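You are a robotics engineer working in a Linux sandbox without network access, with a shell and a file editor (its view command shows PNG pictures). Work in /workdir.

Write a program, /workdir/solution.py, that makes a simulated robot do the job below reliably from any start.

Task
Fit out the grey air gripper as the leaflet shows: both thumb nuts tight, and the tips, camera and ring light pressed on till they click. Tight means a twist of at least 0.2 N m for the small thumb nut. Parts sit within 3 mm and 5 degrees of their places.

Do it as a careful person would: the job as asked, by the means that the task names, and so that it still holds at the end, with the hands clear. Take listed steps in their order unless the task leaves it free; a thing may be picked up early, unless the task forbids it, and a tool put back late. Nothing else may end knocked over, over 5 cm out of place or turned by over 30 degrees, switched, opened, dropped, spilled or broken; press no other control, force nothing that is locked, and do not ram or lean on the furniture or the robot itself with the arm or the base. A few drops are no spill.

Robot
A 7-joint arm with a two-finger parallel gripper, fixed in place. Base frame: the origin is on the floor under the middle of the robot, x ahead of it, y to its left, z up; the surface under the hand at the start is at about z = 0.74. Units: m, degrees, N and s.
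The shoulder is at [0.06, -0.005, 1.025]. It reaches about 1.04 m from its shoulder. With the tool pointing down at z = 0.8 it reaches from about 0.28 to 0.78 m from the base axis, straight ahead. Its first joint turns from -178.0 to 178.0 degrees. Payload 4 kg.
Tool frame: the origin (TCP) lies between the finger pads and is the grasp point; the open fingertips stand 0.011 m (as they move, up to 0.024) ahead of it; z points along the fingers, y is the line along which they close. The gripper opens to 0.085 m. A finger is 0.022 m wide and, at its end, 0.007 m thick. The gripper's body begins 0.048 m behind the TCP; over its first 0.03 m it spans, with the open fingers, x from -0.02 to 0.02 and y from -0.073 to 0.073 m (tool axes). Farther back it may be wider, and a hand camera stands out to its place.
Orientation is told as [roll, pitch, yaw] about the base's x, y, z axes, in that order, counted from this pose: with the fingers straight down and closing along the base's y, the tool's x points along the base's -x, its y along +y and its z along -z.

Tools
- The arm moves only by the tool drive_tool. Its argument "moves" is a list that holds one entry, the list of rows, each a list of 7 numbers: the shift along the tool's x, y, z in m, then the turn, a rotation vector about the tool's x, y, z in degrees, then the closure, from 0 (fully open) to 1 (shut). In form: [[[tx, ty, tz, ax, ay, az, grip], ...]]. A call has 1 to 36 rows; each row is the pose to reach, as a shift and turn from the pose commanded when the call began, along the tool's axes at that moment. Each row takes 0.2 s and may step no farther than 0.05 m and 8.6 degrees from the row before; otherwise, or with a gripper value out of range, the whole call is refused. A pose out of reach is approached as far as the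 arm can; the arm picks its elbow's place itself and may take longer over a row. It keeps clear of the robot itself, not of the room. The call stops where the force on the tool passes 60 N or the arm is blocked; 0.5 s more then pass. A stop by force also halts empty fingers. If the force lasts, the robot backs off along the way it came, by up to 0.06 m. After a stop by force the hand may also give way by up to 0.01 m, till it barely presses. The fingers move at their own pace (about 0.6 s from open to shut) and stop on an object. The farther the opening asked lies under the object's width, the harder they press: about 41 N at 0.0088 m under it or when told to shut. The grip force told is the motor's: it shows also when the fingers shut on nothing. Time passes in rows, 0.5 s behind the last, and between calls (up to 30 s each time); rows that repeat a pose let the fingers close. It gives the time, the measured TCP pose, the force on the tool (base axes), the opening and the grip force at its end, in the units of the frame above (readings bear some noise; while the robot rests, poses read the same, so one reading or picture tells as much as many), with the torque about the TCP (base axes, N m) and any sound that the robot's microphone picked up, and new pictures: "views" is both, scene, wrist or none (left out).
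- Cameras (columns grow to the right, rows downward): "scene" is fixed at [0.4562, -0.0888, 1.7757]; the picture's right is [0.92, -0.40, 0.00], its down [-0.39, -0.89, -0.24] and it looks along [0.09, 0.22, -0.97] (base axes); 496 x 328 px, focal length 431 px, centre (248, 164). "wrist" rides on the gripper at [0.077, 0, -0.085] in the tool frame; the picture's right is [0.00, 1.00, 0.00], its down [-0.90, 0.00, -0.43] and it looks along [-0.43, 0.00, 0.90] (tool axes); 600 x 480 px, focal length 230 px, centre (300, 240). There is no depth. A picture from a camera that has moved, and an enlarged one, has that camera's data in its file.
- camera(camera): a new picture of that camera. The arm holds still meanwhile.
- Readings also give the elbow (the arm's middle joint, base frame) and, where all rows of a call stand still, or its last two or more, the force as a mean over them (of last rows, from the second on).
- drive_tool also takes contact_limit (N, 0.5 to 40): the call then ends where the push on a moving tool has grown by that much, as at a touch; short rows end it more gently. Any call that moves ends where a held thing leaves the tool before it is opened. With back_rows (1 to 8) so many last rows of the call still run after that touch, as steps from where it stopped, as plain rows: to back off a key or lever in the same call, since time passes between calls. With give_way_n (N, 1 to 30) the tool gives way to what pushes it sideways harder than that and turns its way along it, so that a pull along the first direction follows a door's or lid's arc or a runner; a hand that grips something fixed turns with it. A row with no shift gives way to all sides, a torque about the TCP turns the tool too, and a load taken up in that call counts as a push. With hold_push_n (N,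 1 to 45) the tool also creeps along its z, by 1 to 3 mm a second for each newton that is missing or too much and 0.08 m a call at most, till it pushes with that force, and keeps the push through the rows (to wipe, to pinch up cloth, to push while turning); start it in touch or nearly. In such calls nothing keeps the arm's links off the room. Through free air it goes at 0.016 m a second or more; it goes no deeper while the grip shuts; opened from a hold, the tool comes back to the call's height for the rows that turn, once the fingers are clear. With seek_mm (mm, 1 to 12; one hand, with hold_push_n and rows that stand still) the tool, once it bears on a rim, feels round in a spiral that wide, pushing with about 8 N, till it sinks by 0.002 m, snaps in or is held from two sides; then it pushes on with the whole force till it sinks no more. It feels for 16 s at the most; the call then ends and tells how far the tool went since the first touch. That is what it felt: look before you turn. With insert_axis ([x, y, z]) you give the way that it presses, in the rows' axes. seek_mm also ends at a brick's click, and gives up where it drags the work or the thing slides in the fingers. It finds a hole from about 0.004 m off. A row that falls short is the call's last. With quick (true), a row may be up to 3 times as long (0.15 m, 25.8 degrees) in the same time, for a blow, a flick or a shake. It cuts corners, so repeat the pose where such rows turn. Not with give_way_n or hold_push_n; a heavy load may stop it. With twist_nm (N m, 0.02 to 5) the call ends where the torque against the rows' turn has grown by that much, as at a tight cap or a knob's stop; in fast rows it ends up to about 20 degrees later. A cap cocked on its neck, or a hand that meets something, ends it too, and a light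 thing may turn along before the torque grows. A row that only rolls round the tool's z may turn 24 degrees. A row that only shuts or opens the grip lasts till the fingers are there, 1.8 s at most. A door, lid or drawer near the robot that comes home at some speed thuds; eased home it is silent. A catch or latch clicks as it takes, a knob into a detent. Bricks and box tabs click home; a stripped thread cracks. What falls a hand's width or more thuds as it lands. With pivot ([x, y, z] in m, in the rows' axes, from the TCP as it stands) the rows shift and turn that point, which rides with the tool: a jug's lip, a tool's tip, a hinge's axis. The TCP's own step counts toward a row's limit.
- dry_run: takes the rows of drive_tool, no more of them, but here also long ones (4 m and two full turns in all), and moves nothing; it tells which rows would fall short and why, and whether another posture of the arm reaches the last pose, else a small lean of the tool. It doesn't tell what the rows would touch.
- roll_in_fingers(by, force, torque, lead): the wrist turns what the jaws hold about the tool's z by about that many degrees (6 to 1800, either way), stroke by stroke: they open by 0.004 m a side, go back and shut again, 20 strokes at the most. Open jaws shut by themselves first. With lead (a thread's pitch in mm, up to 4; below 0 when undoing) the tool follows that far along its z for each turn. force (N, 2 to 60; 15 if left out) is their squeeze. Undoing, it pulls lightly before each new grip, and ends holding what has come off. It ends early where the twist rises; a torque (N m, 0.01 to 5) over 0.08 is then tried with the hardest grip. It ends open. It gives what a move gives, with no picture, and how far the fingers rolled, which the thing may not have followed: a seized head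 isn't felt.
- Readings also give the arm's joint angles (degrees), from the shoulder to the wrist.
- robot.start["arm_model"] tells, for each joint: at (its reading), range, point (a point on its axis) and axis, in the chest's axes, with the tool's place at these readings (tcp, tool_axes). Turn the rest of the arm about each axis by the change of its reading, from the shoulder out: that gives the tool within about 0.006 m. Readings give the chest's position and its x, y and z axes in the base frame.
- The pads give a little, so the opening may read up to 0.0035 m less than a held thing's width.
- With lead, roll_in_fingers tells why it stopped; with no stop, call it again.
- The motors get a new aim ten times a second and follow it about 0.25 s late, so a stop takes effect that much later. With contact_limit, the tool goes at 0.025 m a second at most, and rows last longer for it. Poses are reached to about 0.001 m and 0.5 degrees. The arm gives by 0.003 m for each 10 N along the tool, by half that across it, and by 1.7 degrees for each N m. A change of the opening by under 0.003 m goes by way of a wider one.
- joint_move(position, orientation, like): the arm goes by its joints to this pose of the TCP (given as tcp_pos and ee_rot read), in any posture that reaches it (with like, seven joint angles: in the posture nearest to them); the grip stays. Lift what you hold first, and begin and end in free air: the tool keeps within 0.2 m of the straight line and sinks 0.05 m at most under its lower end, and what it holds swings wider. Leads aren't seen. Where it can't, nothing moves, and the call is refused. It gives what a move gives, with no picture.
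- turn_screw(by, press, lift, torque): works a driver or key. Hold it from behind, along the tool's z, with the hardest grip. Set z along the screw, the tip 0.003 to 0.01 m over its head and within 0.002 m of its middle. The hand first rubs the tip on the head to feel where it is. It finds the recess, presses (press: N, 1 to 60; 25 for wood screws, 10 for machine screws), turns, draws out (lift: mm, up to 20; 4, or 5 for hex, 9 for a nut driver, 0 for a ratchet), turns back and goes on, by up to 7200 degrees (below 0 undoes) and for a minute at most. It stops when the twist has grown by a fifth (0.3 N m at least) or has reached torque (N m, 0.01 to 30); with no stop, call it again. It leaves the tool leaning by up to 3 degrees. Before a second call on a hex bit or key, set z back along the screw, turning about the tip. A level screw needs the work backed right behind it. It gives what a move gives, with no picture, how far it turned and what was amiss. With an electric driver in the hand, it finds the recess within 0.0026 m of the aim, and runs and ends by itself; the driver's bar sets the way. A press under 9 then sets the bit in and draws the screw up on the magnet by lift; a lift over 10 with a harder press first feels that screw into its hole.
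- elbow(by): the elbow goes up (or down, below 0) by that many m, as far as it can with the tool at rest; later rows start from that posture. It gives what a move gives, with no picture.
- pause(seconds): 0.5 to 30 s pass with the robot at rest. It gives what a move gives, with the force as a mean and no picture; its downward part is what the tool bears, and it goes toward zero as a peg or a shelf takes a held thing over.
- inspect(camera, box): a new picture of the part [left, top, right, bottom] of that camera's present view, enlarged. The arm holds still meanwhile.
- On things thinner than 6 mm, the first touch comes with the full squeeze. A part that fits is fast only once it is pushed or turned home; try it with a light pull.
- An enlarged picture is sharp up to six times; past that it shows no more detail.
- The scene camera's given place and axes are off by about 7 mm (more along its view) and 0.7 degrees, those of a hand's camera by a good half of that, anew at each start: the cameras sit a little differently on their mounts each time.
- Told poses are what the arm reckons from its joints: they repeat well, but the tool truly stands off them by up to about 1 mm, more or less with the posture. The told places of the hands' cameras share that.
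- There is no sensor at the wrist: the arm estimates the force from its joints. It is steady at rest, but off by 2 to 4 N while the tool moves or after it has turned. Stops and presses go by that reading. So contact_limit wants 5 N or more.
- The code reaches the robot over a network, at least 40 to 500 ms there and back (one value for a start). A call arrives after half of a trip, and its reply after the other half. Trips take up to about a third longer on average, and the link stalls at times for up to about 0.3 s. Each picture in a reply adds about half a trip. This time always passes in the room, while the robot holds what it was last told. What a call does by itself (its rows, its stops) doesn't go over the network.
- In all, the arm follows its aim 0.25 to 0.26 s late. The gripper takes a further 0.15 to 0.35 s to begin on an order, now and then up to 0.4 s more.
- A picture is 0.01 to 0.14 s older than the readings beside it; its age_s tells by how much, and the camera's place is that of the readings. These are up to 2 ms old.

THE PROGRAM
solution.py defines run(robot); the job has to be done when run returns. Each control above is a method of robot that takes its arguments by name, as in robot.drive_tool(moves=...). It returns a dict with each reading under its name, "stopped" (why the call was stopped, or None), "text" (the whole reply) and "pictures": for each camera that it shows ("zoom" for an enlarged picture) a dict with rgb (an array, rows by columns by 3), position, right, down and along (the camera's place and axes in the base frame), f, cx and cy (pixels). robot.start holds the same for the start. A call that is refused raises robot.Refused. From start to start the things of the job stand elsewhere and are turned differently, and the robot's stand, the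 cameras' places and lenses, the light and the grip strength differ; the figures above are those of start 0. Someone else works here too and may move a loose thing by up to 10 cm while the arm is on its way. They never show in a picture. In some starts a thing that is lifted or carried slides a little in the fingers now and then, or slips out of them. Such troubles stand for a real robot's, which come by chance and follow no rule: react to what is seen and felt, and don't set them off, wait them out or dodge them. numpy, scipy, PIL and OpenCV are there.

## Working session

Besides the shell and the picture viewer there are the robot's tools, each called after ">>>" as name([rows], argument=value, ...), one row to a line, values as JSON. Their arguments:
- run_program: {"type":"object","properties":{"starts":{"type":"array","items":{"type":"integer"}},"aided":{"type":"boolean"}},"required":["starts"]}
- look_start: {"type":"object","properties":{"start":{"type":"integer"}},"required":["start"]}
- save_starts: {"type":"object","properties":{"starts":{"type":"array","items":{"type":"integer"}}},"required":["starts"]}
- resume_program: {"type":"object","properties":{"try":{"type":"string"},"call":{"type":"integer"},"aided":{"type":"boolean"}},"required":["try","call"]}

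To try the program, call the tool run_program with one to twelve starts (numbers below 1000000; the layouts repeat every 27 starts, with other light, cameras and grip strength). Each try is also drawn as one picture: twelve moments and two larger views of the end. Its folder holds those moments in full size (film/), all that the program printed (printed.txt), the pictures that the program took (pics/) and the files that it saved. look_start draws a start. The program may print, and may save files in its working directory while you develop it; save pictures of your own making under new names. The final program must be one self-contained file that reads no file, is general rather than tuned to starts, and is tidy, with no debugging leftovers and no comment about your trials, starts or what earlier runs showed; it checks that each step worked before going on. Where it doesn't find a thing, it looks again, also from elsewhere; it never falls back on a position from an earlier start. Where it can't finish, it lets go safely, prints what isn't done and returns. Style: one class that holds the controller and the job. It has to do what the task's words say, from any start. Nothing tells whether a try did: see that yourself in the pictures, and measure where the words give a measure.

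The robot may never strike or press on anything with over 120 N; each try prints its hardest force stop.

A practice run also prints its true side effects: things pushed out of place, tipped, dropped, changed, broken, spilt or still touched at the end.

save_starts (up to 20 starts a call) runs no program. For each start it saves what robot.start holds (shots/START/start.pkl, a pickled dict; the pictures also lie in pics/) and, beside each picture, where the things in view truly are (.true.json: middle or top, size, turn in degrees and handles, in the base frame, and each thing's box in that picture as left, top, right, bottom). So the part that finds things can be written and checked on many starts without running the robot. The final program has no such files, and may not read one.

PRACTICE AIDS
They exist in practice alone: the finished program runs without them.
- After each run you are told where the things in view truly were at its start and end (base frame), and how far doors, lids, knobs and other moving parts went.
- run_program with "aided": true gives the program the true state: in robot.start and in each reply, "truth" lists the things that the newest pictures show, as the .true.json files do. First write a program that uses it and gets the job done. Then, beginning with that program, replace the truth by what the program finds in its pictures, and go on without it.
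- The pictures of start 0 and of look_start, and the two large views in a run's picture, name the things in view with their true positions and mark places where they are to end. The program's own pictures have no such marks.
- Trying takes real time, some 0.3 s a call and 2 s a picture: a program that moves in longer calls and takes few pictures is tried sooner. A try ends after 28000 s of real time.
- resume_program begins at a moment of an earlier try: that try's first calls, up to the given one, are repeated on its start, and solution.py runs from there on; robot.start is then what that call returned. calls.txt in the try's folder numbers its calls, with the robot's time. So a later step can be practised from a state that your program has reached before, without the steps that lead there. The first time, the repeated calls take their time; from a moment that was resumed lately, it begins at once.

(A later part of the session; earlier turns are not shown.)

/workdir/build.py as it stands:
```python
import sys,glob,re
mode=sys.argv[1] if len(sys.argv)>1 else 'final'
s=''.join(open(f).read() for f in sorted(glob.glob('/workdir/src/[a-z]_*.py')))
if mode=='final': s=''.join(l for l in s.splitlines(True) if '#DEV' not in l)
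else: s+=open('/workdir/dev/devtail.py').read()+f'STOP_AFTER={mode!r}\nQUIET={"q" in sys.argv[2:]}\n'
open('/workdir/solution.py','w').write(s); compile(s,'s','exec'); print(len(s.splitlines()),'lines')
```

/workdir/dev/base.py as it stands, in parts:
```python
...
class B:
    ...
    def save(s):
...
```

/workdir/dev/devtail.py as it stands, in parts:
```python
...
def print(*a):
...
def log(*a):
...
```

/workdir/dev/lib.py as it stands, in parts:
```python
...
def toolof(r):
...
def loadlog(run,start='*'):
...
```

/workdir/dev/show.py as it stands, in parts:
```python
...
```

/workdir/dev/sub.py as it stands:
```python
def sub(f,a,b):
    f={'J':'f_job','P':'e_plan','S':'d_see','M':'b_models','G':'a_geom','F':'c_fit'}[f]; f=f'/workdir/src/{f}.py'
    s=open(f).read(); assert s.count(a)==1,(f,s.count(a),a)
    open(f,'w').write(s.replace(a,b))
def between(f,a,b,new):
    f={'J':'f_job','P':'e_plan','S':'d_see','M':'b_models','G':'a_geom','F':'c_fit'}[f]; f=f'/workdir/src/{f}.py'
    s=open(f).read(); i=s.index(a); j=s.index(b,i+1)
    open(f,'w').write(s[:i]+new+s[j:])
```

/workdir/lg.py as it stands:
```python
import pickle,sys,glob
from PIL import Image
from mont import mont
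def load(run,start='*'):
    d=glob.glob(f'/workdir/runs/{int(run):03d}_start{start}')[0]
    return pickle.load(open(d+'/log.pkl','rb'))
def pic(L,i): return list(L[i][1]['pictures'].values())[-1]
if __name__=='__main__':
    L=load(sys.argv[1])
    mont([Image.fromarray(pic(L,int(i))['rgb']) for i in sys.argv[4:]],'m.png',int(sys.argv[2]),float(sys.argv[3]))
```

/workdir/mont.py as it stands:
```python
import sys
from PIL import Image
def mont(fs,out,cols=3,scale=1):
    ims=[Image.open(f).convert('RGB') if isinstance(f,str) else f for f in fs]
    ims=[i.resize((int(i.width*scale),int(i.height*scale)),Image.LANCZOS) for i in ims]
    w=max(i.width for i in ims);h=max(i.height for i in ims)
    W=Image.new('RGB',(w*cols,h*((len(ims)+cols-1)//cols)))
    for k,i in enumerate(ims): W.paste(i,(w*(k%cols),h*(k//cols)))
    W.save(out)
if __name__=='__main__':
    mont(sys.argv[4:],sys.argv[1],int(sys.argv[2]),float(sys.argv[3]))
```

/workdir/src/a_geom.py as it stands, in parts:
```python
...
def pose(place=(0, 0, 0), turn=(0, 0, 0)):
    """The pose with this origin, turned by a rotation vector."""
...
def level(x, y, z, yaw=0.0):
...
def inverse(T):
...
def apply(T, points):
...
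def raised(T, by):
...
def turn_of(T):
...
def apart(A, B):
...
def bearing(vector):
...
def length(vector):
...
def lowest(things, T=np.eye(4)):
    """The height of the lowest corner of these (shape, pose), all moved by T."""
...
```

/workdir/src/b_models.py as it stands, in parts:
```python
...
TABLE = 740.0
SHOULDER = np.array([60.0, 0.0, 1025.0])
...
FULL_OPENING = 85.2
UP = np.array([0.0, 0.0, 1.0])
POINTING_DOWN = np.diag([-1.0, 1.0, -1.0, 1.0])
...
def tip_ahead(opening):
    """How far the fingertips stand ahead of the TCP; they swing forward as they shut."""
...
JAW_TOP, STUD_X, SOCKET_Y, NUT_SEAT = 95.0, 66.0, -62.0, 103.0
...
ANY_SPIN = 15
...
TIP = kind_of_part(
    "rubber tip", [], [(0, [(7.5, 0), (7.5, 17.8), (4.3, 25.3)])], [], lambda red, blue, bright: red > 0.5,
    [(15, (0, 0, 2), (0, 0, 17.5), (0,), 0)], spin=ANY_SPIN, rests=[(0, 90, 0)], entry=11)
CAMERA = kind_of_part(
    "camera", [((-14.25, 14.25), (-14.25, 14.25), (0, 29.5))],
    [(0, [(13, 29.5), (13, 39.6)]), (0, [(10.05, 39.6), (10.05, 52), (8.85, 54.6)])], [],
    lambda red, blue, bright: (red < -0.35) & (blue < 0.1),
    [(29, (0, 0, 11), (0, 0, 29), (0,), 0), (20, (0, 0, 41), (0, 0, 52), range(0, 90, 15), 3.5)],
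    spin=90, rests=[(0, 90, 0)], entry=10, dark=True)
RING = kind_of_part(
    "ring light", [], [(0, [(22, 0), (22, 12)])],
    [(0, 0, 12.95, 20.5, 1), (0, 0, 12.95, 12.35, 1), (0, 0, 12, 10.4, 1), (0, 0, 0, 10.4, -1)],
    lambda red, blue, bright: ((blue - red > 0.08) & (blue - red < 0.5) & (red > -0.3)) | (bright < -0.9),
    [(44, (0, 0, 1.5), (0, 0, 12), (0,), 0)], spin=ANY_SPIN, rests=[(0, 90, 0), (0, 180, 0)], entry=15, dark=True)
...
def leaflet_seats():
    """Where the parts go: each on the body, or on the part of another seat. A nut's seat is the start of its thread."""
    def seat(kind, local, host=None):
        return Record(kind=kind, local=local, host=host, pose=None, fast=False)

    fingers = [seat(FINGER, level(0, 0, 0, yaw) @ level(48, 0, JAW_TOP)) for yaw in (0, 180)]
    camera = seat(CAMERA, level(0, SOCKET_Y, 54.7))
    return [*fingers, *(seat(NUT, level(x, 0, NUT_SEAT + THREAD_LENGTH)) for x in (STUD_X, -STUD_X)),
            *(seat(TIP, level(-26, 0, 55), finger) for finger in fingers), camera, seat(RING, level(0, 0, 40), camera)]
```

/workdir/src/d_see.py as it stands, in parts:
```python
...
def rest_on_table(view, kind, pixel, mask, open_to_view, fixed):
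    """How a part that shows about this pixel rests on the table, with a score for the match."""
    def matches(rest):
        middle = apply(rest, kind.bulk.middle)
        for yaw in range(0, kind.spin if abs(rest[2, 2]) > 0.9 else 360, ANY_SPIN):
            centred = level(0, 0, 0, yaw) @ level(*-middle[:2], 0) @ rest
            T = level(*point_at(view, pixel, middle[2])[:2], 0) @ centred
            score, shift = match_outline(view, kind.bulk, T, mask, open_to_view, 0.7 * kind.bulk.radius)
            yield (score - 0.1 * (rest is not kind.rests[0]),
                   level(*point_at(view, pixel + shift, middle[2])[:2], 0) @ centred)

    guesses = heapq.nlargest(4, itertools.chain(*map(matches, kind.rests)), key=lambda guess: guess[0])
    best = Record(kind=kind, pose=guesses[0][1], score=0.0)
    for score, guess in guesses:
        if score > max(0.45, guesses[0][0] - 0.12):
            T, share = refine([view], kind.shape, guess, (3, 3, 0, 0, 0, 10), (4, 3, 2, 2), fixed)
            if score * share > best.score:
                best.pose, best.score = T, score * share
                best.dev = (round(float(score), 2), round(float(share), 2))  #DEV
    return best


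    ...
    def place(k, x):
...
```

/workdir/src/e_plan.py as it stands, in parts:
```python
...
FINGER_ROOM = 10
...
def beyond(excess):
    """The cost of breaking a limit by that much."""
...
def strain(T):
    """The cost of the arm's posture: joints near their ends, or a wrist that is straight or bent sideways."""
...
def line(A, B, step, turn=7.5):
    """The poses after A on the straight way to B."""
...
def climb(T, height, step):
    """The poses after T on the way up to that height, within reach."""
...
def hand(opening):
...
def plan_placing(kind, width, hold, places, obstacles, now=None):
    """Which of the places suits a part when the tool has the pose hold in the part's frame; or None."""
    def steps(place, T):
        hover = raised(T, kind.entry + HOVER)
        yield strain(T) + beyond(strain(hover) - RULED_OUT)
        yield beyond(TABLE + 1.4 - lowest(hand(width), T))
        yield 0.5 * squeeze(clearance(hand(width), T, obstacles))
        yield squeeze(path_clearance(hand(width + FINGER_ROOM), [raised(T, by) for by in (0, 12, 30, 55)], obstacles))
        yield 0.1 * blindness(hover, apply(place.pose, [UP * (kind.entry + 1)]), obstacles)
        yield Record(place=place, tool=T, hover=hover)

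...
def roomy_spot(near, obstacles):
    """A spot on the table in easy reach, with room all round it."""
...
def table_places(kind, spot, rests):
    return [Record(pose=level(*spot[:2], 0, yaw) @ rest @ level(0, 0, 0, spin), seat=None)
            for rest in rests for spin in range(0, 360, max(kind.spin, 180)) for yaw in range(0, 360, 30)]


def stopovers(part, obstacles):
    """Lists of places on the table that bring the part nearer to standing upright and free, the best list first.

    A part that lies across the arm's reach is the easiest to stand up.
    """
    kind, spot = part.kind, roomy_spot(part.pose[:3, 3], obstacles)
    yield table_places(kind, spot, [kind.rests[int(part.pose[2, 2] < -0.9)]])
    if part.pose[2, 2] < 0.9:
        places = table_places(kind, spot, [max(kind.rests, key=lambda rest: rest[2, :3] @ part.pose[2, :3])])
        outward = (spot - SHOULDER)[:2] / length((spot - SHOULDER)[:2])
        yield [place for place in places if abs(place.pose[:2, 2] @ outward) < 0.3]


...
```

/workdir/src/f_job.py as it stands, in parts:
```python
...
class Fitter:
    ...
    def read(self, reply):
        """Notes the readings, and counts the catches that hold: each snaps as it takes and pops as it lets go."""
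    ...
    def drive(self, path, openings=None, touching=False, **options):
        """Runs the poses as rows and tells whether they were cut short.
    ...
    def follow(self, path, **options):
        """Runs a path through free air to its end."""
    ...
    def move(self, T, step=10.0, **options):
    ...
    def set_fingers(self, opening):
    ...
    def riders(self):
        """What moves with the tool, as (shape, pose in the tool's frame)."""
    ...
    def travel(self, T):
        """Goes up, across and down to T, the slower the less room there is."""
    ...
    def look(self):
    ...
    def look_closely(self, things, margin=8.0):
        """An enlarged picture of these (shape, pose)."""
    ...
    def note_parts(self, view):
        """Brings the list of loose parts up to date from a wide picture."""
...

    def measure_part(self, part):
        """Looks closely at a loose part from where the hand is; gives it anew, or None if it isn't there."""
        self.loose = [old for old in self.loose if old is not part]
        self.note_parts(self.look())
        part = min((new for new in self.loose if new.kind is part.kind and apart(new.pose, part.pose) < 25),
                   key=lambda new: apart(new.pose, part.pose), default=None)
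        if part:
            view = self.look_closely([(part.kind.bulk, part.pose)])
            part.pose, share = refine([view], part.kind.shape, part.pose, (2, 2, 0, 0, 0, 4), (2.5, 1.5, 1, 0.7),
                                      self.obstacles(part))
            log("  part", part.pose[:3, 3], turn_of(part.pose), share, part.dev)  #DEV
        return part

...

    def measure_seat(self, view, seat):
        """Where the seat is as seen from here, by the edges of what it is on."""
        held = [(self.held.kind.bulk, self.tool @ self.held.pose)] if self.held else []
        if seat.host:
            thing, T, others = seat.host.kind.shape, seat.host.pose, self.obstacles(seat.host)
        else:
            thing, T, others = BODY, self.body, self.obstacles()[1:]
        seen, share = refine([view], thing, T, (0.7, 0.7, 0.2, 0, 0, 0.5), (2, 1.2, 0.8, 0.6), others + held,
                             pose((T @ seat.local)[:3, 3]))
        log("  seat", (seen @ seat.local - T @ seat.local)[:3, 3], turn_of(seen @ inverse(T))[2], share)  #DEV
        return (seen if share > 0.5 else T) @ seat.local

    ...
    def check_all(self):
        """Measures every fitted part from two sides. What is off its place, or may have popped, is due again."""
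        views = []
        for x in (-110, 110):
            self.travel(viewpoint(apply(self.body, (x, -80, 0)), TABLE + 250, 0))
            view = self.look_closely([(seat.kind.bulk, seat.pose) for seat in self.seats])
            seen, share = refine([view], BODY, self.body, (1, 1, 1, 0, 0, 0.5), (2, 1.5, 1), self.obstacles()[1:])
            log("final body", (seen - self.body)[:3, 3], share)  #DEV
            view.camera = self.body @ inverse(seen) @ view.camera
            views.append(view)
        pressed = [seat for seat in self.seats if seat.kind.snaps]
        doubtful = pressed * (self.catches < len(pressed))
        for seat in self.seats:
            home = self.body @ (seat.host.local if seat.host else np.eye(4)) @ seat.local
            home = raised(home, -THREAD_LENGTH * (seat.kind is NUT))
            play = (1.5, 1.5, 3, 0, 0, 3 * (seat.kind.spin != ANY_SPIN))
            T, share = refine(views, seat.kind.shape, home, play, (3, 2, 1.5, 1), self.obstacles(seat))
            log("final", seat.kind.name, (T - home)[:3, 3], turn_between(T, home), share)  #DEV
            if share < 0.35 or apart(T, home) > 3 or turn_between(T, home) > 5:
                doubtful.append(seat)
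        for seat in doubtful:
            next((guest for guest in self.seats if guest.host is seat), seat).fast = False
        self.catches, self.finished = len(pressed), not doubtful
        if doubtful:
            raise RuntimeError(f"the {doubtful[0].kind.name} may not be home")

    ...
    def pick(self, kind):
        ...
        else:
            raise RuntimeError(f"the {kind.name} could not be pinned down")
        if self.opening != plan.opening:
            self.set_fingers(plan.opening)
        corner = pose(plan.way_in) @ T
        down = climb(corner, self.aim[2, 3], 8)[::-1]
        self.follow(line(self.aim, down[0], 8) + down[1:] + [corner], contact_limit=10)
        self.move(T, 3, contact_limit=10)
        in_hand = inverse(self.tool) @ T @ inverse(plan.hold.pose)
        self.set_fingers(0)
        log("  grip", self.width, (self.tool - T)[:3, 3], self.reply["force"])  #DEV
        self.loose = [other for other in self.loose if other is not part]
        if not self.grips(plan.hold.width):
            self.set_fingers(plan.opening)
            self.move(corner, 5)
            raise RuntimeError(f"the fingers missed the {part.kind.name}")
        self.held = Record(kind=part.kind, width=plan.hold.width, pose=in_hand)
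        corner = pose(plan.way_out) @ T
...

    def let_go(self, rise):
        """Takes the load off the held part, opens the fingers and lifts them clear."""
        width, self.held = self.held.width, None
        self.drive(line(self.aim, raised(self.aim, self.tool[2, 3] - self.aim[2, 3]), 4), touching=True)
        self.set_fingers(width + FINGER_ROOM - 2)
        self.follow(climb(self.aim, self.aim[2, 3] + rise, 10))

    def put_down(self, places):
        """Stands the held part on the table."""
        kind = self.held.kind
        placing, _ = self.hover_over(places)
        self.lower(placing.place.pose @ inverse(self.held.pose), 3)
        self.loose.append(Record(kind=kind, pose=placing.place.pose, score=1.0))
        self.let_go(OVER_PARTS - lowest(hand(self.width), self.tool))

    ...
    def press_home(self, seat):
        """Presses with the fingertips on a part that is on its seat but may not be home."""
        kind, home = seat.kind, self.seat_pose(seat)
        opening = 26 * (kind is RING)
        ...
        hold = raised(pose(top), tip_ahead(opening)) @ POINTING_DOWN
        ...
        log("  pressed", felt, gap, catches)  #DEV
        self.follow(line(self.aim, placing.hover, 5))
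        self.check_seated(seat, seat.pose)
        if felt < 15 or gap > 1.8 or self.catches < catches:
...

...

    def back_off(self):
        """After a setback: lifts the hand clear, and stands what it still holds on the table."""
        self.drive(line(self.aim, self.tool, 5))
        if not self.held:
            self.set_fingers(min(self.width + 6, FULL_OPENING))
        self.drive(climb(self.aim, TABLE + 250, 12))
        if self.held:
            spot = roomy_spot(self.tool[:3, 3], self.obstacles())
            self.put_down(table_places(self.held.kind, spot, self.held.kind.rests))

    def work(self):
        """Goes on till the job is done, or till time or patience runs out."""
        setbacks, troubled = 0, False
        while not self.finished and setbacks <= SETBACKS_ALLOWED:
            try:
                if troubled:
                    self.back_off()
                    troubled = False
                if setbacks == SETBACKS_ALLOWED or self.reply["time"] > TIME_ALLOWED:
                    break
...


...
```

```bash
cd /workdir/dev && export OMP_NUM_THREADS=1 OPENBLAS_NUM_THREADS=1 && python - <<'E'
from lib import *
L=loadlog(25,1)
ims=[L[i][2]['pictures']['zoom']['rgb'] for i in (29,46,104)]
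L=loadlog(25,6)
ims+=[L[i][2]['pictures']['zoom']['rgb'] for i in (302,306,318)]
Image.fromarray(np.vstack([np.hstack(ims[:3]),np.hstack(ims[3:])])).save('/tmp/a.png')
for d in range(400,700,30):
    row=[]
    for yaw in range(0,181,15):
        T=level(60+d,0,760,yaw)@pose(turn=(0,45,0))@POINTING_DOWN
        row.append(min(99,min(strain(T@level(0,0,0,r)) for r in (0,180))))
    print(d,np.round(row))
E
grep -h "pop" ../runs/025_start*/out.txt | wc -l;  grep -c "pop" ../runs/025_start*/out.txt | grep -v ":0"; for s in 5 16; do grep -A14 "pick ring" ../runs/025_start$s/out.txt | cut -c1-120; done; grep -h thumb\ \\[ ../runs/025_start*/out.txt | sed 's/np.float64//g'
```

```text
400 [ 0.  0.  0.  0.  0.  0.  0.  0. 99.  3. 99. 99. 99.]
430 [ 0.  0.  0.  0.  0.  0.  0.  0. 99.  3. 99. 99. 99.]
460 [ 0.  0.  0.  0.  0.  0.  0.  0. 99. 99.  4. 99. 99.]
490 [99. 99.  0.  0.  0.  0.  0.  0. 99. 99.  4.  5.  6.]
520 [99. 99. 99.  0.  0.  0.  0.  0. 99. 99.  4.  5.  6.]
550 [99. 99. 99. 99.  0.  0.  0.  0.  1. 99.  4.  5.  5.]
580 [99. 99. 99. 99.  1.  0.  0.  0.  0. 99.  3.  4.  5.]
610 [99. 99. 99. 99. 99.  1.  0.  0.  0. 99.  3.  4.  5.]
640 [99. 99. 99. 99. 99. 99.  0.  0.  0. 99.  3.  4.  4.]
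670 [99. 99. 99. 99. 99. 99.  1.  0.  0. 99.  2.  3.  4.]
13
../runs/025_start12/out.txt:3
../runs/025_start14/out.txt:2
../runs/025_start16/out.txt:1
../runs/025_start17/out.txt:1
../runs/025_start2/out.txt:1
../runs/025_start4/out.txt:1
../runs/025_start5/out.txt:1
../runs/025_start7/out.txt:2
../runs/025_start8/out.txt:1
[286 670s] pick ring light [ 767.5 -170.7  740. ] cost 1.08 w 44 lean 7.00 roll 0.18 room 6.00 [0. 0. 3.] [0. 0. 3.] dir
[290 676s]   part [ 768.89 -171.37  740.  ] [0.   0.   2.94] 0.97 (0.9, 0.7)
[294 685s]   grip 44.00 [-0.21 -0.45 -0.22] [-0.8, 0.4, -0.6]
[298 692s]   held [0.42 0.31 0.08] [-0.15 -0.37  0.52] 0.96
[298 692s]   seat [-0.61 -0.7   0.05] -0.31 0.94
[300 698s]   lower [0.77 0.32 4.45] [1.2, 0.3, -0.8] True 3
[301 699s]   bear [-0.1 -0.1  0. ] [1.7 0.3 3. ] 44.00 3
[302 700s]   bear [ 0.1 -0.2 -3.9] [4.1 2.5 4.1] 44.00 4
[303 701s]    ! ['heard: pop']
[306 705s]   seated [-0.01  0.17  0.  ] 0.00 0.96
[309 708s]   seated [-0.03 -0.07  0.  ] 0.00 0.96
[312 715s]   lower [0.17 0.11 1.08] [0.6, 0.6, -2.4] True 4
[313 716s]   bear [0. 0. 0.] [0.9 3.1 2.5] 26.00 4
[314 718s]   bear [ 0.   0.2 -0.1] [-1.2  3.3  8.7] 26.30 4
[315 720s]   bear [1.1 1.2 0.2] [-2.4  5.6 12.8] 26.00 4
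[193 504s] pick ring light [ 410.8  -111.26  740.  ] cost 0.57 w 44 lean 0.00 roll 19.71 room 6.00 [0. 0. 3.] [0. 0. 3.]
[197 508s]   part [ 410.94 -111.54  740.  ] [0.   0.   1.96] 0.97 (0.94, 0.71)
[201 516s]   grip 44.10 [ 0.56 -0.06  0.26] [1.3, -2.0, 1.2]
[204 521s]   held [0.48 0.32 0.08] [-0.56 -0.42  0.08] 0.95
[204 521s]   seat [-0.52  0.05 -0.01] -0.03 0.90
[206 525s]   lower [ 1.01 -0.08  5.06] [3.0, 0.8, -0.2] True 3
[207 526s]   bear [ 0.   0.1 -0.2] [ 1.4 -0.5  7.1] 44.10 3
[208 527s]   bear [ 0.   0.  -4.4] [ 2.  -0.5  7.3] 44.10 4
[210 530s]    ! ['heard: pop']
[212 532s]   seated [0.06 0.13 0.  ] 0.00 0.95
[215 534s]   seated [-0.03 -0.08  0.  ] 0.00 0.95
[218 540s]   lower [ 0.31 -0.75  1.3 ] [2.0, -1.2, -0.8] True 4
[219 541s]   bear [ 0.   0.1 -0.1] [ 2.9 -3.   2.6] 26.00 4
[220 542s]   bear [-0.1  0.3 -0.2] [ 0.6 -3.5 10.9] 26.50 4
[221 543s]   bear [-0.1  0.5 -0.3] [-1.  -4.7 17.3] 26.90 4
[124 304s]   thumb [(0.23871389624043468), (0.21703125957930347)]
[202 502s]   thumb [(0.20719247767152627), (0.25010832522686666)]
[140 340s]   thumb [(0.23518514199224377), (0.28080283026147557)]
[215 534s]   thumb [(0.27570925148466463), (0.2626281743952303)]
[121 274s]   thumb [(0.24499175795669748), (0.27375270375560007)]
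[194 465s]   thumb [(0.24852314523854058), (0.27062691790720406)]
[130 316s]   thumb [(0.27622111824680895), (0.2557142447341775)]
[203 519s]   thumb [(0.2730628814892806), (0.24900974601169093)]
[177 448s]   thumb [(0.25839132683772886), (0.255372688468449)]
[254 663s]   thumb [(0.2509039063552241), (0.25553986447967864)]
```

View /tmp/a.png

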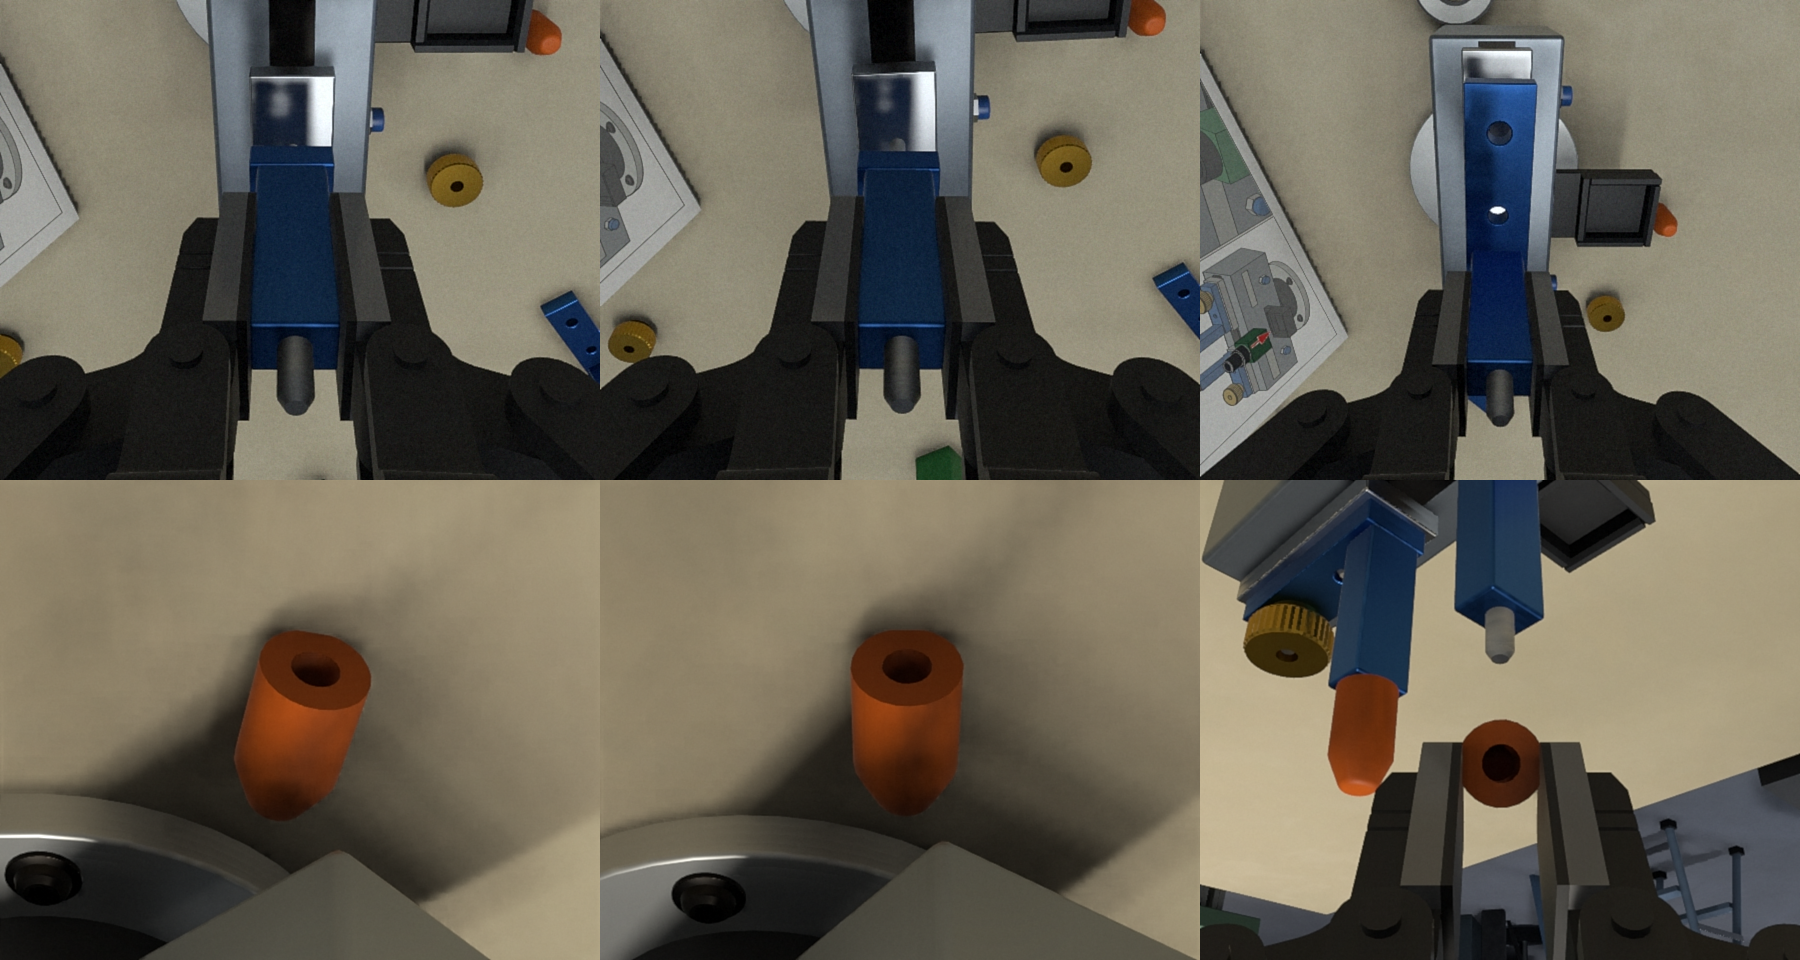

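```bash
cd /workdir/dev && python - <<'E'
import pickle,glob,re
for d in sorted(glob.glob('/workdir/runs/025_start*')):
    L=pickle.load(open(d+'/log.pkl','rb'))
    picks=[(int(m.group(1)),m.group(2)) for m in re.finditer(r'\[(\d+) \d+s\] pick (\w+)',open(d+'/out.txt').read())]
    for i,(n,k,r) in enumerate(L):
        if isinstance(r,dict) and (r.get('heard') or 'heard' in r['text']):
            if 'pop' in str(r.get('heard')) or n!='drive_tool':
                p=L[i-1][2]
                print(d[-8:],i,n,[w for j,w in picks if j<=i][-1],r['heard'],'rows',len(k['moves'][0]),'last',[round(1000*x,1) for x in k['moves'][0][-1][:3]],round(k['moves'][0][-1][6],2),'| moved',[round(1000*(a-b),1) for a,b in zip(r['tcp_pos'],p['tcp_pos'])],p['force'],r['force'],r['grip_width'],[round(x) for x in r['ee_rot']],[(t['centre'],t['tilt']) for t in r['truth'] if 'camera' in t['name']])
E
```

```text
_start12 278 drive_tool camera pop rows 1 last [0.0, 0.0, 0.0] 0.57 | moved [-0.3, 0.4, 0.9] [1.0, -0.7, -2.2] [0.7, -0.9, 1.0] 0.0371 [0, 16, 180] [([0.638, 0.0, 0.824], 0)]
_start12 304 drive_tool ring pop rows 14 last [-0.3, -0.8, 24.9] 1.0 | moved [-0.5, 1.0, -12.6] [-0.2, 1.1, -0.7] [0.5, -1.6, 0.7] 0.0429 [0, 0, -165] [([0.637, 0.0, 0.823], 1)]
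_start12 307 drive_tool ring pop rows 2 last [-0.0, -0.0, -4.6] 1.0 | moved [-0.8, 0.7, 0.3] [-0.7, -2.0, 5.8] [0.7, -0.7, -1.5] 0.0429 [0, 0, -165] [([0.637, 0.001, 0.823], 1)]
_start14 221 drive_tool ring pop rows 13 last [-0.5, -1.2, 24.8] 1.0 | moved [-0.7, 1.2, -12.8] [0.9, 0.2, -3.2] [-1.9, -1.5, -0.9] 0.0436 [0, 0, -179] [([0.587, 0.151, 0.823], 1)]
_start14 224 drive_tool ring pop rows 2 last [0.0, -0.0, -4.9] 1.0 | moved [-0.8, 0.4, 0.2] [-1.7, -1.5, 6.1] [-0.8, 0.2, -1.9] 0.0436 [0, 0, -179] [([0.587, 0.151, 0.823], 1)]
_start16 210 drive_tool ring pop rows 1 last [0.0, 0.0, 0.0] 0.39 | moved [-0.5, -0.2, 0.3] [2.8, -0.3, 1.3] [0.2, -0.3, 0.1] 0.0521 [0, 1, 180] [([0.588, 0.1, 0.822], 0)]
_start17 202 drive_tool camera pop rows 1 last [0.0, 0.0, 0.0] 0.57 | moved [-0.5, -1.0, 1.0] [3.9, 2.6, -2.1] [1.0, 0.9, 0.4] 0.0367 [0, 15, 135] [([0.415, -0.416, 0.824], 0)]
5_start2 275 drive_tool ring pop rows 2 last [0.1, 0.0, -5.1] 1.0 | moved [-1.1, -0.2, 0.4] [0.5, -0.9, 7.3] [-0.2, -0.3, -0.4] 0.0435 [0, 1, -180] [([0.587, 0.05, 0.823], 1)]
5_start4 230 drive_tool ring pop rows 2 last [-0.6, -0.1, -5.5] 1.0 | moved [-1.2, 0.5, 0.3] [0.7, -1.4, 7.1] [2.9, -0.4, -2.3] 0.0439 [-1, -7, 153] [([0.537, 0.101, 0.823], 1)]
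5_start5 303 drive_tool ring pop rows 2 last [0.7, -0.0, -5.1] 1.0 | moved [-0.3, -0.5, 0.0] [2.4, 2.6, 5.7] [2.2, 2.3, -0.6] 0.044 [0, 7, 165] [([0.638, 0.0, 0.823], 0)]
5_start7 240 drive_tool ring pop rows 14 last [-0.5, 0.5, 25.1] 1.0 | moved [0.6, -0.7, -13.1] [-0.9, -0.4, 0.1] [1.4, 0.1, -0.2] 0.0433 [0, 1, -152] [([0.588, 0.0, 0.823], 0)]
5_start7 243 drive_tool ring pop rows 2 last [0.0, 0.0, -4.5] 1.0 | moved [-0.5, -0.4, 0.0] [1.5, -0.5, 5.2] [2.4, 0.1, -0.8] 0.0433 [0, 0, -152] [([0.588, 0.0, 0.823], 0)]
5_start8 227 drive_tool ring pop rows 2 last [0.0, -0.0, -5.1] 1.0 | moved [-0.9, -0.1, 0.0] [0.7, -0.8, 6.8] [1.4, 0.3, -0.2] 0.0428 [0, 0, 180] [([0.637, 0.2, 0.823], 1)]
```

```bash
cd /workdir/dev && cat > bias.py <<'E'
from lib import *
import re,collections
R=collections.defaultdict(list)
W=dict(finger='finger',thumb='nut',rubber='tip',camera='camera',ring='ring')
for d in sorted(sum((glob.glob(f'/workdir/runs/{int(n):03d}_start*') for n in sys.argv[1:]),[])):
    L=pickle.load(open(d+'/log.pkl','rb')); txt=open(d+'/out.txt').read().splitlines()
    kind=None
    for l in txt:
        m=re.match(r'\[(\d+) \d+s\] +(\w+) (.*)',l)
        if not m: continue
        i,w,rest=int(m.group(1)),m.group(2),m.group(3); nums=[float(x) for x in re.findall(r'-?\d+\.\d*',rest)]
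        if w=='calib':
            B=level(*(np.round(np.array(nums[:2])/50)*50),740,-90) if abs(nums[2]+90)<5 else level(459.6,-459.6,740,-135); est=nums[:2]
        if w=='pick': kind=rest.split()[0] if 'direct' in rest else None; held=None
        if w=='held' and held is None: held=nums[:6]
        if w=='seat': seat=np.array(nums[:3])
        if w=='lower' and kind:
            r=L[i-1][2]; T=toolof(r)
            c=min((np.array(t['centre'])*1000 for t in r['truth'] if W[kind] in t['name']),key=lambda c:length(c-T[:3,3]))
            S=apply(B,dict(finger=[(48,0,0),(-48,0,0)],thumb=[(66,0,0),(-66,0,0)],rubber=[(22,0,0),(-22,0,0)]).get(kind,[(0,-62,0)]))
            e=min((c-s for s in S),key=length); e[2]=0
            ax=np.cross(T[:3,1],-UP); ay=T[:3,1]
            R[kind].append((e@ax,e@ay,e[0],e[1],*held,seat@ax,seat@ay,np.array(nums[:3])@ax,np.array(nums[:3])@ay,nums[2])); kind=None
print('        e.ax e.ay | ex ey | held xyz rot | seat ax ay | track ax ay gap')
for k,v in R.items(): v=np.array(v); print(k,len(v),'\n  ',v.mean(0),'\n  ',v.std(0),'\n  ',np.abs(v).max(0))
E
python bias.py 24 25
```

```text
        e.ax e.ay | ex ey | held xyz rot | seat ax ay | track ax ay gap
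finger 37 
   [-0.41 -0.01  0.05  0.25  0.22 -0.19  0.12 -0.02  0.01 -0.04  0.19 -0.02  0.21 -0.04  2.39] 
   [0.68 0.5  0.53 0.73 0.53 0.44 0.33 0.21 0.64 0.41 0.31 0.26 0.36 0.31 6.43] 
   [ 2.    1.    1.    2.    1.22  1.18  1.66  0.48  2.76  1.54  0.87  0.6   1.26  0.65 22.09]
thumb 35 
   [-0.3  -0.02  0.05  0.12  0.15 -0.22  0.03  0.06 -0.    0.01  0.04 -0.16  0.28  0.    0.51] 
   [0.6  0.41 0.34 0.7  0.31 0.49 0.05 0.57 0.36 0.07 0.38 0.39 0.31 0.3  1.99] 
   [1.74 0.99 1.   2.   1.15 1.18 0.19 1.29 0.84 0.22 0.95 1.23 0.99 0.71 6.55]
rubber 31 
   [ 0.05  0.05  0.15  0.1   0.14 -0.04  0.02 -0.04  0.03 -0.01  0.12 -0.05  0.09  0.02  4.67] 
   [0.62 0.56 0.45 0.68 0.34 0.46 0.05 0.48 0.85 0.06 0.42 0.48 0.27 0.2  0.41] 
   [1.01 1.22 1.   1.   0.93 1.01 0.11 1.63 2.69 0.2  1.11 1.53 0.76 0.5  5.39]
camera 15 
   [-0.24 -0.07 -0.25  0.05  0.2  -0.13  0.07 -0.04 -0.12 -0.09  0.21  0.1   0.31 -0.03  0.88] 
   [0.46 0.44 0.46 0.45 0.46 0.41 0.21 0.19 0.13 0.49 0.39 0.48 0.42 0.22 0.87] 
   [1.   1.   1.   1.   1.66 0.82 0.78 0.46 0.29 1.07 1.1  1.4  1.49 0.39 3.71]
ring 15 
   [-0.77  0.15 -0.78 -0.08  0.36  0.01  0.07 -0.1  -0.3   0.12 -0.29 -0.16  0.5   0.    5.15] 
   [0.6  0.49 0.63 0.44 0.28 0.4  0.06 0.2  0.13 0.42 0.29 0.36 0.38 0.27 0.83] 
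   [2.   1.4  2.   1.   0.84 0.78 0.17 0.56 0.55 0.77 0.83 0.84 1.36 0.54 7.77]
```

```bash
cd /workdir/dev && python - <<'E'
from sub import *
sub('M','camera = seat(CAMERA, level(0, SOCKET_Y, 54.7))','camera = seat(CAMERA, level(0, SOCKET_Y, 55.2))')
sub('M','seat(RING, level(0, 0, 40), camera)','seat(RING, level(0, 0, 40.1), camera)')
sub('M','(4.3, 25.3)])], [], lambda','(4.3, 25.3)])], [(0, 0, 0, 3.3, -1)],\n    lambda')
sub('P','''        yield beyond(TABLE + 1.4 - lowest(hand(width), T))
        yield 0.5''','''        yield beyond(TABLE + (1.4 if now is None else -3) - lowest(hand(width), T))
        yield 0.5''')
sub('P','''        yield [place for place in places if abs(place.pose[:2, 2] @ outward) < 0.3]''','''        yield [place for place in places if abs(place.pose[:2, 2] @ outward) < 0.1]''')
sub('P','''    return [Record(pose=level(*spot[:2], 0, yaw) @ rest @ level(0, 0, 0, spin), seat=None)
''','''    return [Record(pose=level(*spot[:2], 0, bearing(spot - SHOULDER) + yaw) @ rest @ level(0, 0, 0, spin), seat=None)
''')
between('S','    guesses = heapq.nlargest(4','    for score, guess in guesses:','''    ranked = [sorted(matches(rest), key=lambda guess: -guess[0]) for rest in kind.rests]
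    guesses = heapq.nlargest(4, itertools.chain(*ranked), key=lambda guess: guess[0])
    best = Record(kind=kind, pose=guesses[0][1], score=0.0, rivals=[T for rank in ranked for _, T in rank[:4]])
''')
between('J','    def measure_part(self, part):','    def measure_seat','''    def measure_part(self, old):
        """Looks closely at a loose part from where the hand is; gives it anew, or None if it isn't there."""
        self.loose = [part for part in self.loose if part is not old]
        self.note_parts(self.look())
        part = min((part for part in self.loose if part.kind is old.kind and apart(part.pose, old.pose) < 25),
                   key=lambda part: apart(part.pose, old.pose), default=None)
        if part:
            view = self.look_closely([(part.kind.bulk, part.pose)])
            fit = functools.partial(settle, [view], part.kind.shape, others=self.obstacles(part))
            part.pose, share = fit([part.pose], (2, 2, 0, 0, 0, 4), (2.5, 1.5, 1, 0.7))
            log("  part", part.pose[:3, 3], turn_of(part.pose), share, part.dev)  #DEV
            if share < 0.85:
                rival, rival_share = fit([old.pose] + part.rivals, (3, 3, 0, 0, 0, 10), (4, 3, 2, 1.5, 1, 0.7))
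                log("  rival", rival[:3, 3], turn_of(rival), rival_share)  #DEV
                if rival_share > share + 0.1:
                    part.pose = rival
        return part

    def measure_held(self, view):
        """Finds how the part sits in the fingers, whose pads let it slide and swivel but keep it square."""
        kind, expected = self.held.kind, self.tool @ self.held.pose
        pads = self.tool @ pose((0, 0, tip_ahead(self.width) - 6))
        fit = functools.partial(settle, [view], kind.shape, frame=pads)
        T, share = fit([expected], (1, 1, 0.4, 0, 2, 0), (2.5, 1.5, 1, 0.7, 0.5))
        log("  held", (inverse(self.tool) @ T)[:3, 3] - self.held.pose[:3, 3], turn_of(inverse(self.tool) @ T @ inverse(self.held.pose)), share)  #DEV
        if share < 0.6:
            guesses = [raised(pads @ pose((x, 0, 0), (0, tilt, 0)) @ inverse(pads) @ expected, z)
                       for x in (-4, 0, 4) for z in (3, -2, -7) for tilt in (-15, 0, 15)]
            T, share = fit(guesses + [expected], (2, 1, 2, 0.5, 8, 0), (4, 3, 2, 1, 0.7, 0.5))
            log("  held again", (inverse(self.tool) @ T)[:3, 3] - self.held.pose[:3, 3], turn_of(inverse(self.tool) @ T @ inverse(self.held.pose)), share)  #DEV
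        if share < 0.45:
            raise RuntimeError(f"the {kind.name} can't be made out in the fingers")
        self.held.pose = inverse(self.tool) @ T

''')
sub('J','''        in_hand = inverse(self.tool) @ T @ inverse(plan.hold.pose)
''','''        miss = inverse(self.tool) @ T
        in_hand = pose(miss[:3, 3] * (1, 0, 1), turn_of(miss) * (0, 1, 0)) @ inverse(plan.hold.pose)
''')
sub('J','''            play = (1.5, 1.5, 3, 0, 0, 3 * (seat.kind.spin != ANY_SPIN))
''','''            play = (1.5, 1.5, 3, 0, 0, 0) if seat.kind.spin == ANY_SPIN else (1.5, 1.5, 0, 0, 0, 3)
''')
between('J','    def let_go(self, rise):','    def put_down','''    def let_go(self, rise):
        """Eases the load on the held part, opens the fingers and lifts them clear."""
        held, self.held = self.held, None
        self.drive(line(self.aim, raised(self.tool, -1.5 * held.kind.snaps), 4), touching=True)
        self.set_fingers(held.width + FINGER_ROOM - 2)
        self.follow(climb(self.aim, self.aim[2, 3] + rise, 10))

''')
sub('J','''        self.follow(line(self.aim, placing.hover, 5))
''','''        self.drive(line(self.aim, raised(self.tool, 3), 5))
        self.move(placing.hover)
''')
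between('J','    def back_off(self):','    def work(self):','''    def back_off(self):
        """After a setback: lays down what the fingers still hold, upright if it can, and lifts the hand clear."""
        self.drive(line(self.aim, self.tool, 5))
        if self.held:
            kind, T, obstacles = self.held.kind, self.tool @ self.held.pose, self.obstacles()
            as_it_is = pose((*-T[:2, 3], TABLE - lowest(self.riders(), self.tool))) @ T
            for rests in (kind.rests[:1], [as_it_is]):
                places = table_places(kind, roomy_spot(T[:3, 3], obstacles), rests)
                if placing := plan_placing(kind, self.held.width, inverse(self.held.pose), places, obstacles, self.tool):
                    self.travel(placing.hover)
                    break
            low = raised(self.aim, TABLE - 10 - lowest(self.riders(), self.tool))
            self.drive(line(self.aim, low, 3), touching=True, contact_limit=6)
            self.let_go(30)
        else:
            self.set_fingers(min(self.width + 6, FULL_OPENING))
        self.drive(climb(self.aim, TABLE + 250, 12))

''')
E
cd .. && python build.py full q; cd dev; python show.py 25 6 40 45 finger | grep '#'; python show.py 25 7 59 64 nut | grep '#';python show.py 25 7 216 221 ring | grep '#';python show.py 24 2 25 27 finger | grep '#';  export OMP_NUM_THREADS=1 OPENBLAS_NUM_THREADS=1 && (nohup python t_lying.py 0 > /tmp/lying0.txt 2>&1 &)
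```

```text
1619 lines
 #40 t88 rows 9 [0.7225, -0.126, 0.7916] [0, 0, 109] 25.9 [0.1, -2.1, 0.0] ([0.6, 0.148, 0.868], 90.0, 0) ([0.731, -0.151, 0.773], -71.0, 0)
 #41 t90 rows 3 [0.722, -0.1252, 0.7882] [0, 0, 109] 25.9 [-0.5, 0.4, -0.3]
 #42 t91 rows 1 [0.7221, -0.1253, 0.7885] [0, 0, 109] 15.8 [-0.4, 0.4, 0.1]
 #43 t94 rows 8 [0.7223, -0.1261, 0.8215] [0, 0, 109] 15.8 [-0.9, 0.6, 0.0] ([0.731, -0.152, 0.806], -71.0, 0)
 #44 t98 rows 13 [0.5993, 0.079, 0.9421] [0, 0, 90] 0.0 [-0.7, 0.7, -0.3] ([0.623, -0.03, 0.749], -78.0, 92)
 #45 t99 rows 1 [0.5994, 0.0789, 0.9422] [0, 0, 90] 0.0 [-0.6, 0.6, -0.1]
 #59 t122 rows 1 [0.5587, -0.0733, 0.8442] [0, 0, 58] 35.5 [-1.6, 0.9, -0.8] ([0.558, -0.073, 0.747], -39.0, 0) ([0.574, 0.139, 0.747], -6.0, 0)
 #60 t126 rows 12 [0.5591, -0.0741, 0.7704] [0, 0, 58] 35.5 [-0.9, -0.5, 1.3]
 #61 t127 rows 2 [0.5588, -0.0745, 0.768] [0, 0, 58] 35.5 [0.7, 0.0, -0.9]
 #62 t128 rows 1 [0.5587, -0.0745, 0.7678] [0, 0, 58] 25.7 [-0.1, -0.1, -0.8] ([0.559, -0.073, 0.748], -39.0, 1)
 #63 t131 rows 8 [0.5593, -0.074, 0.8002] [0, 0, 57] 0.0 [0.9, 0.2, -1.1] ([0.55, -0.074, 0.747], -65.0, 0)
 #64 t132 rows 1 [0.5593, -0.074, 0.8002] [0, 0, 57] 0.0 [0.9, 0.4, -1.2]
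 #216 t598 rows 12 [0.6702, -0.1229, 0.7676] [0, 7, -106] 53.8 [-1.6, 0.7, -0.2] ([0.671, -0.12, 0.746], -54.0, 0)
 #217 t600 rows 2 [0.6698, -0.1222, 0.7656] [0, 7, -106] 53.8 [0.9, -0.6, -0.9]
 #218 t602 rows 1 [0.67, -0.1223, 0.7657] [0, 7, -106] 43.3 [1.3, 0.1, -1.1] ([0.67, -0.12, 0.747], -55.0, 0)
 #219 t604 rows 7 [0.671, -0.1217, 0.798] [0, 6, -106] 43.3 [1.2, 0.8, -1.5] ([0.671, -0.12, 0.779], -55.0, 0)
 #220 t606 rows 15 [0.6707, -0.1224, 0.9326] [0, 7, -106] 0.0 [-0.5, 0.6, -0.1] ([0.679, -0.13, 0.746], -68.0, 0)
 #221 t607 rows 1 [0.6702, -0.1224, 0.9306] [0, 7, -106] 0.0 [0.5, -1.1, 0.0]
 #25 t46 rows 1 [0.6143, -0.0655, 0.7932] [0, 15, -153] 15.9 [1.1, 0.2, 1.4] ([0.69, 0.369, 0.773], -33.0, 0) ([0.595, -0.076, 0.773], -152.0, 0)
 #26 t49 rows 8 [0.6146, -0.0663, 0.8259] [0, 15, -153] 0.0 [-0.8, -0.8, -0.1] ([0.602, -0.072, 0.779], -152.0, 12)
 #27 t50 rows 1 [0.6146, -0.0663, 0.8259] [0, 15, -153] 0.0 [-0.8, -0.6, -0.2]
```

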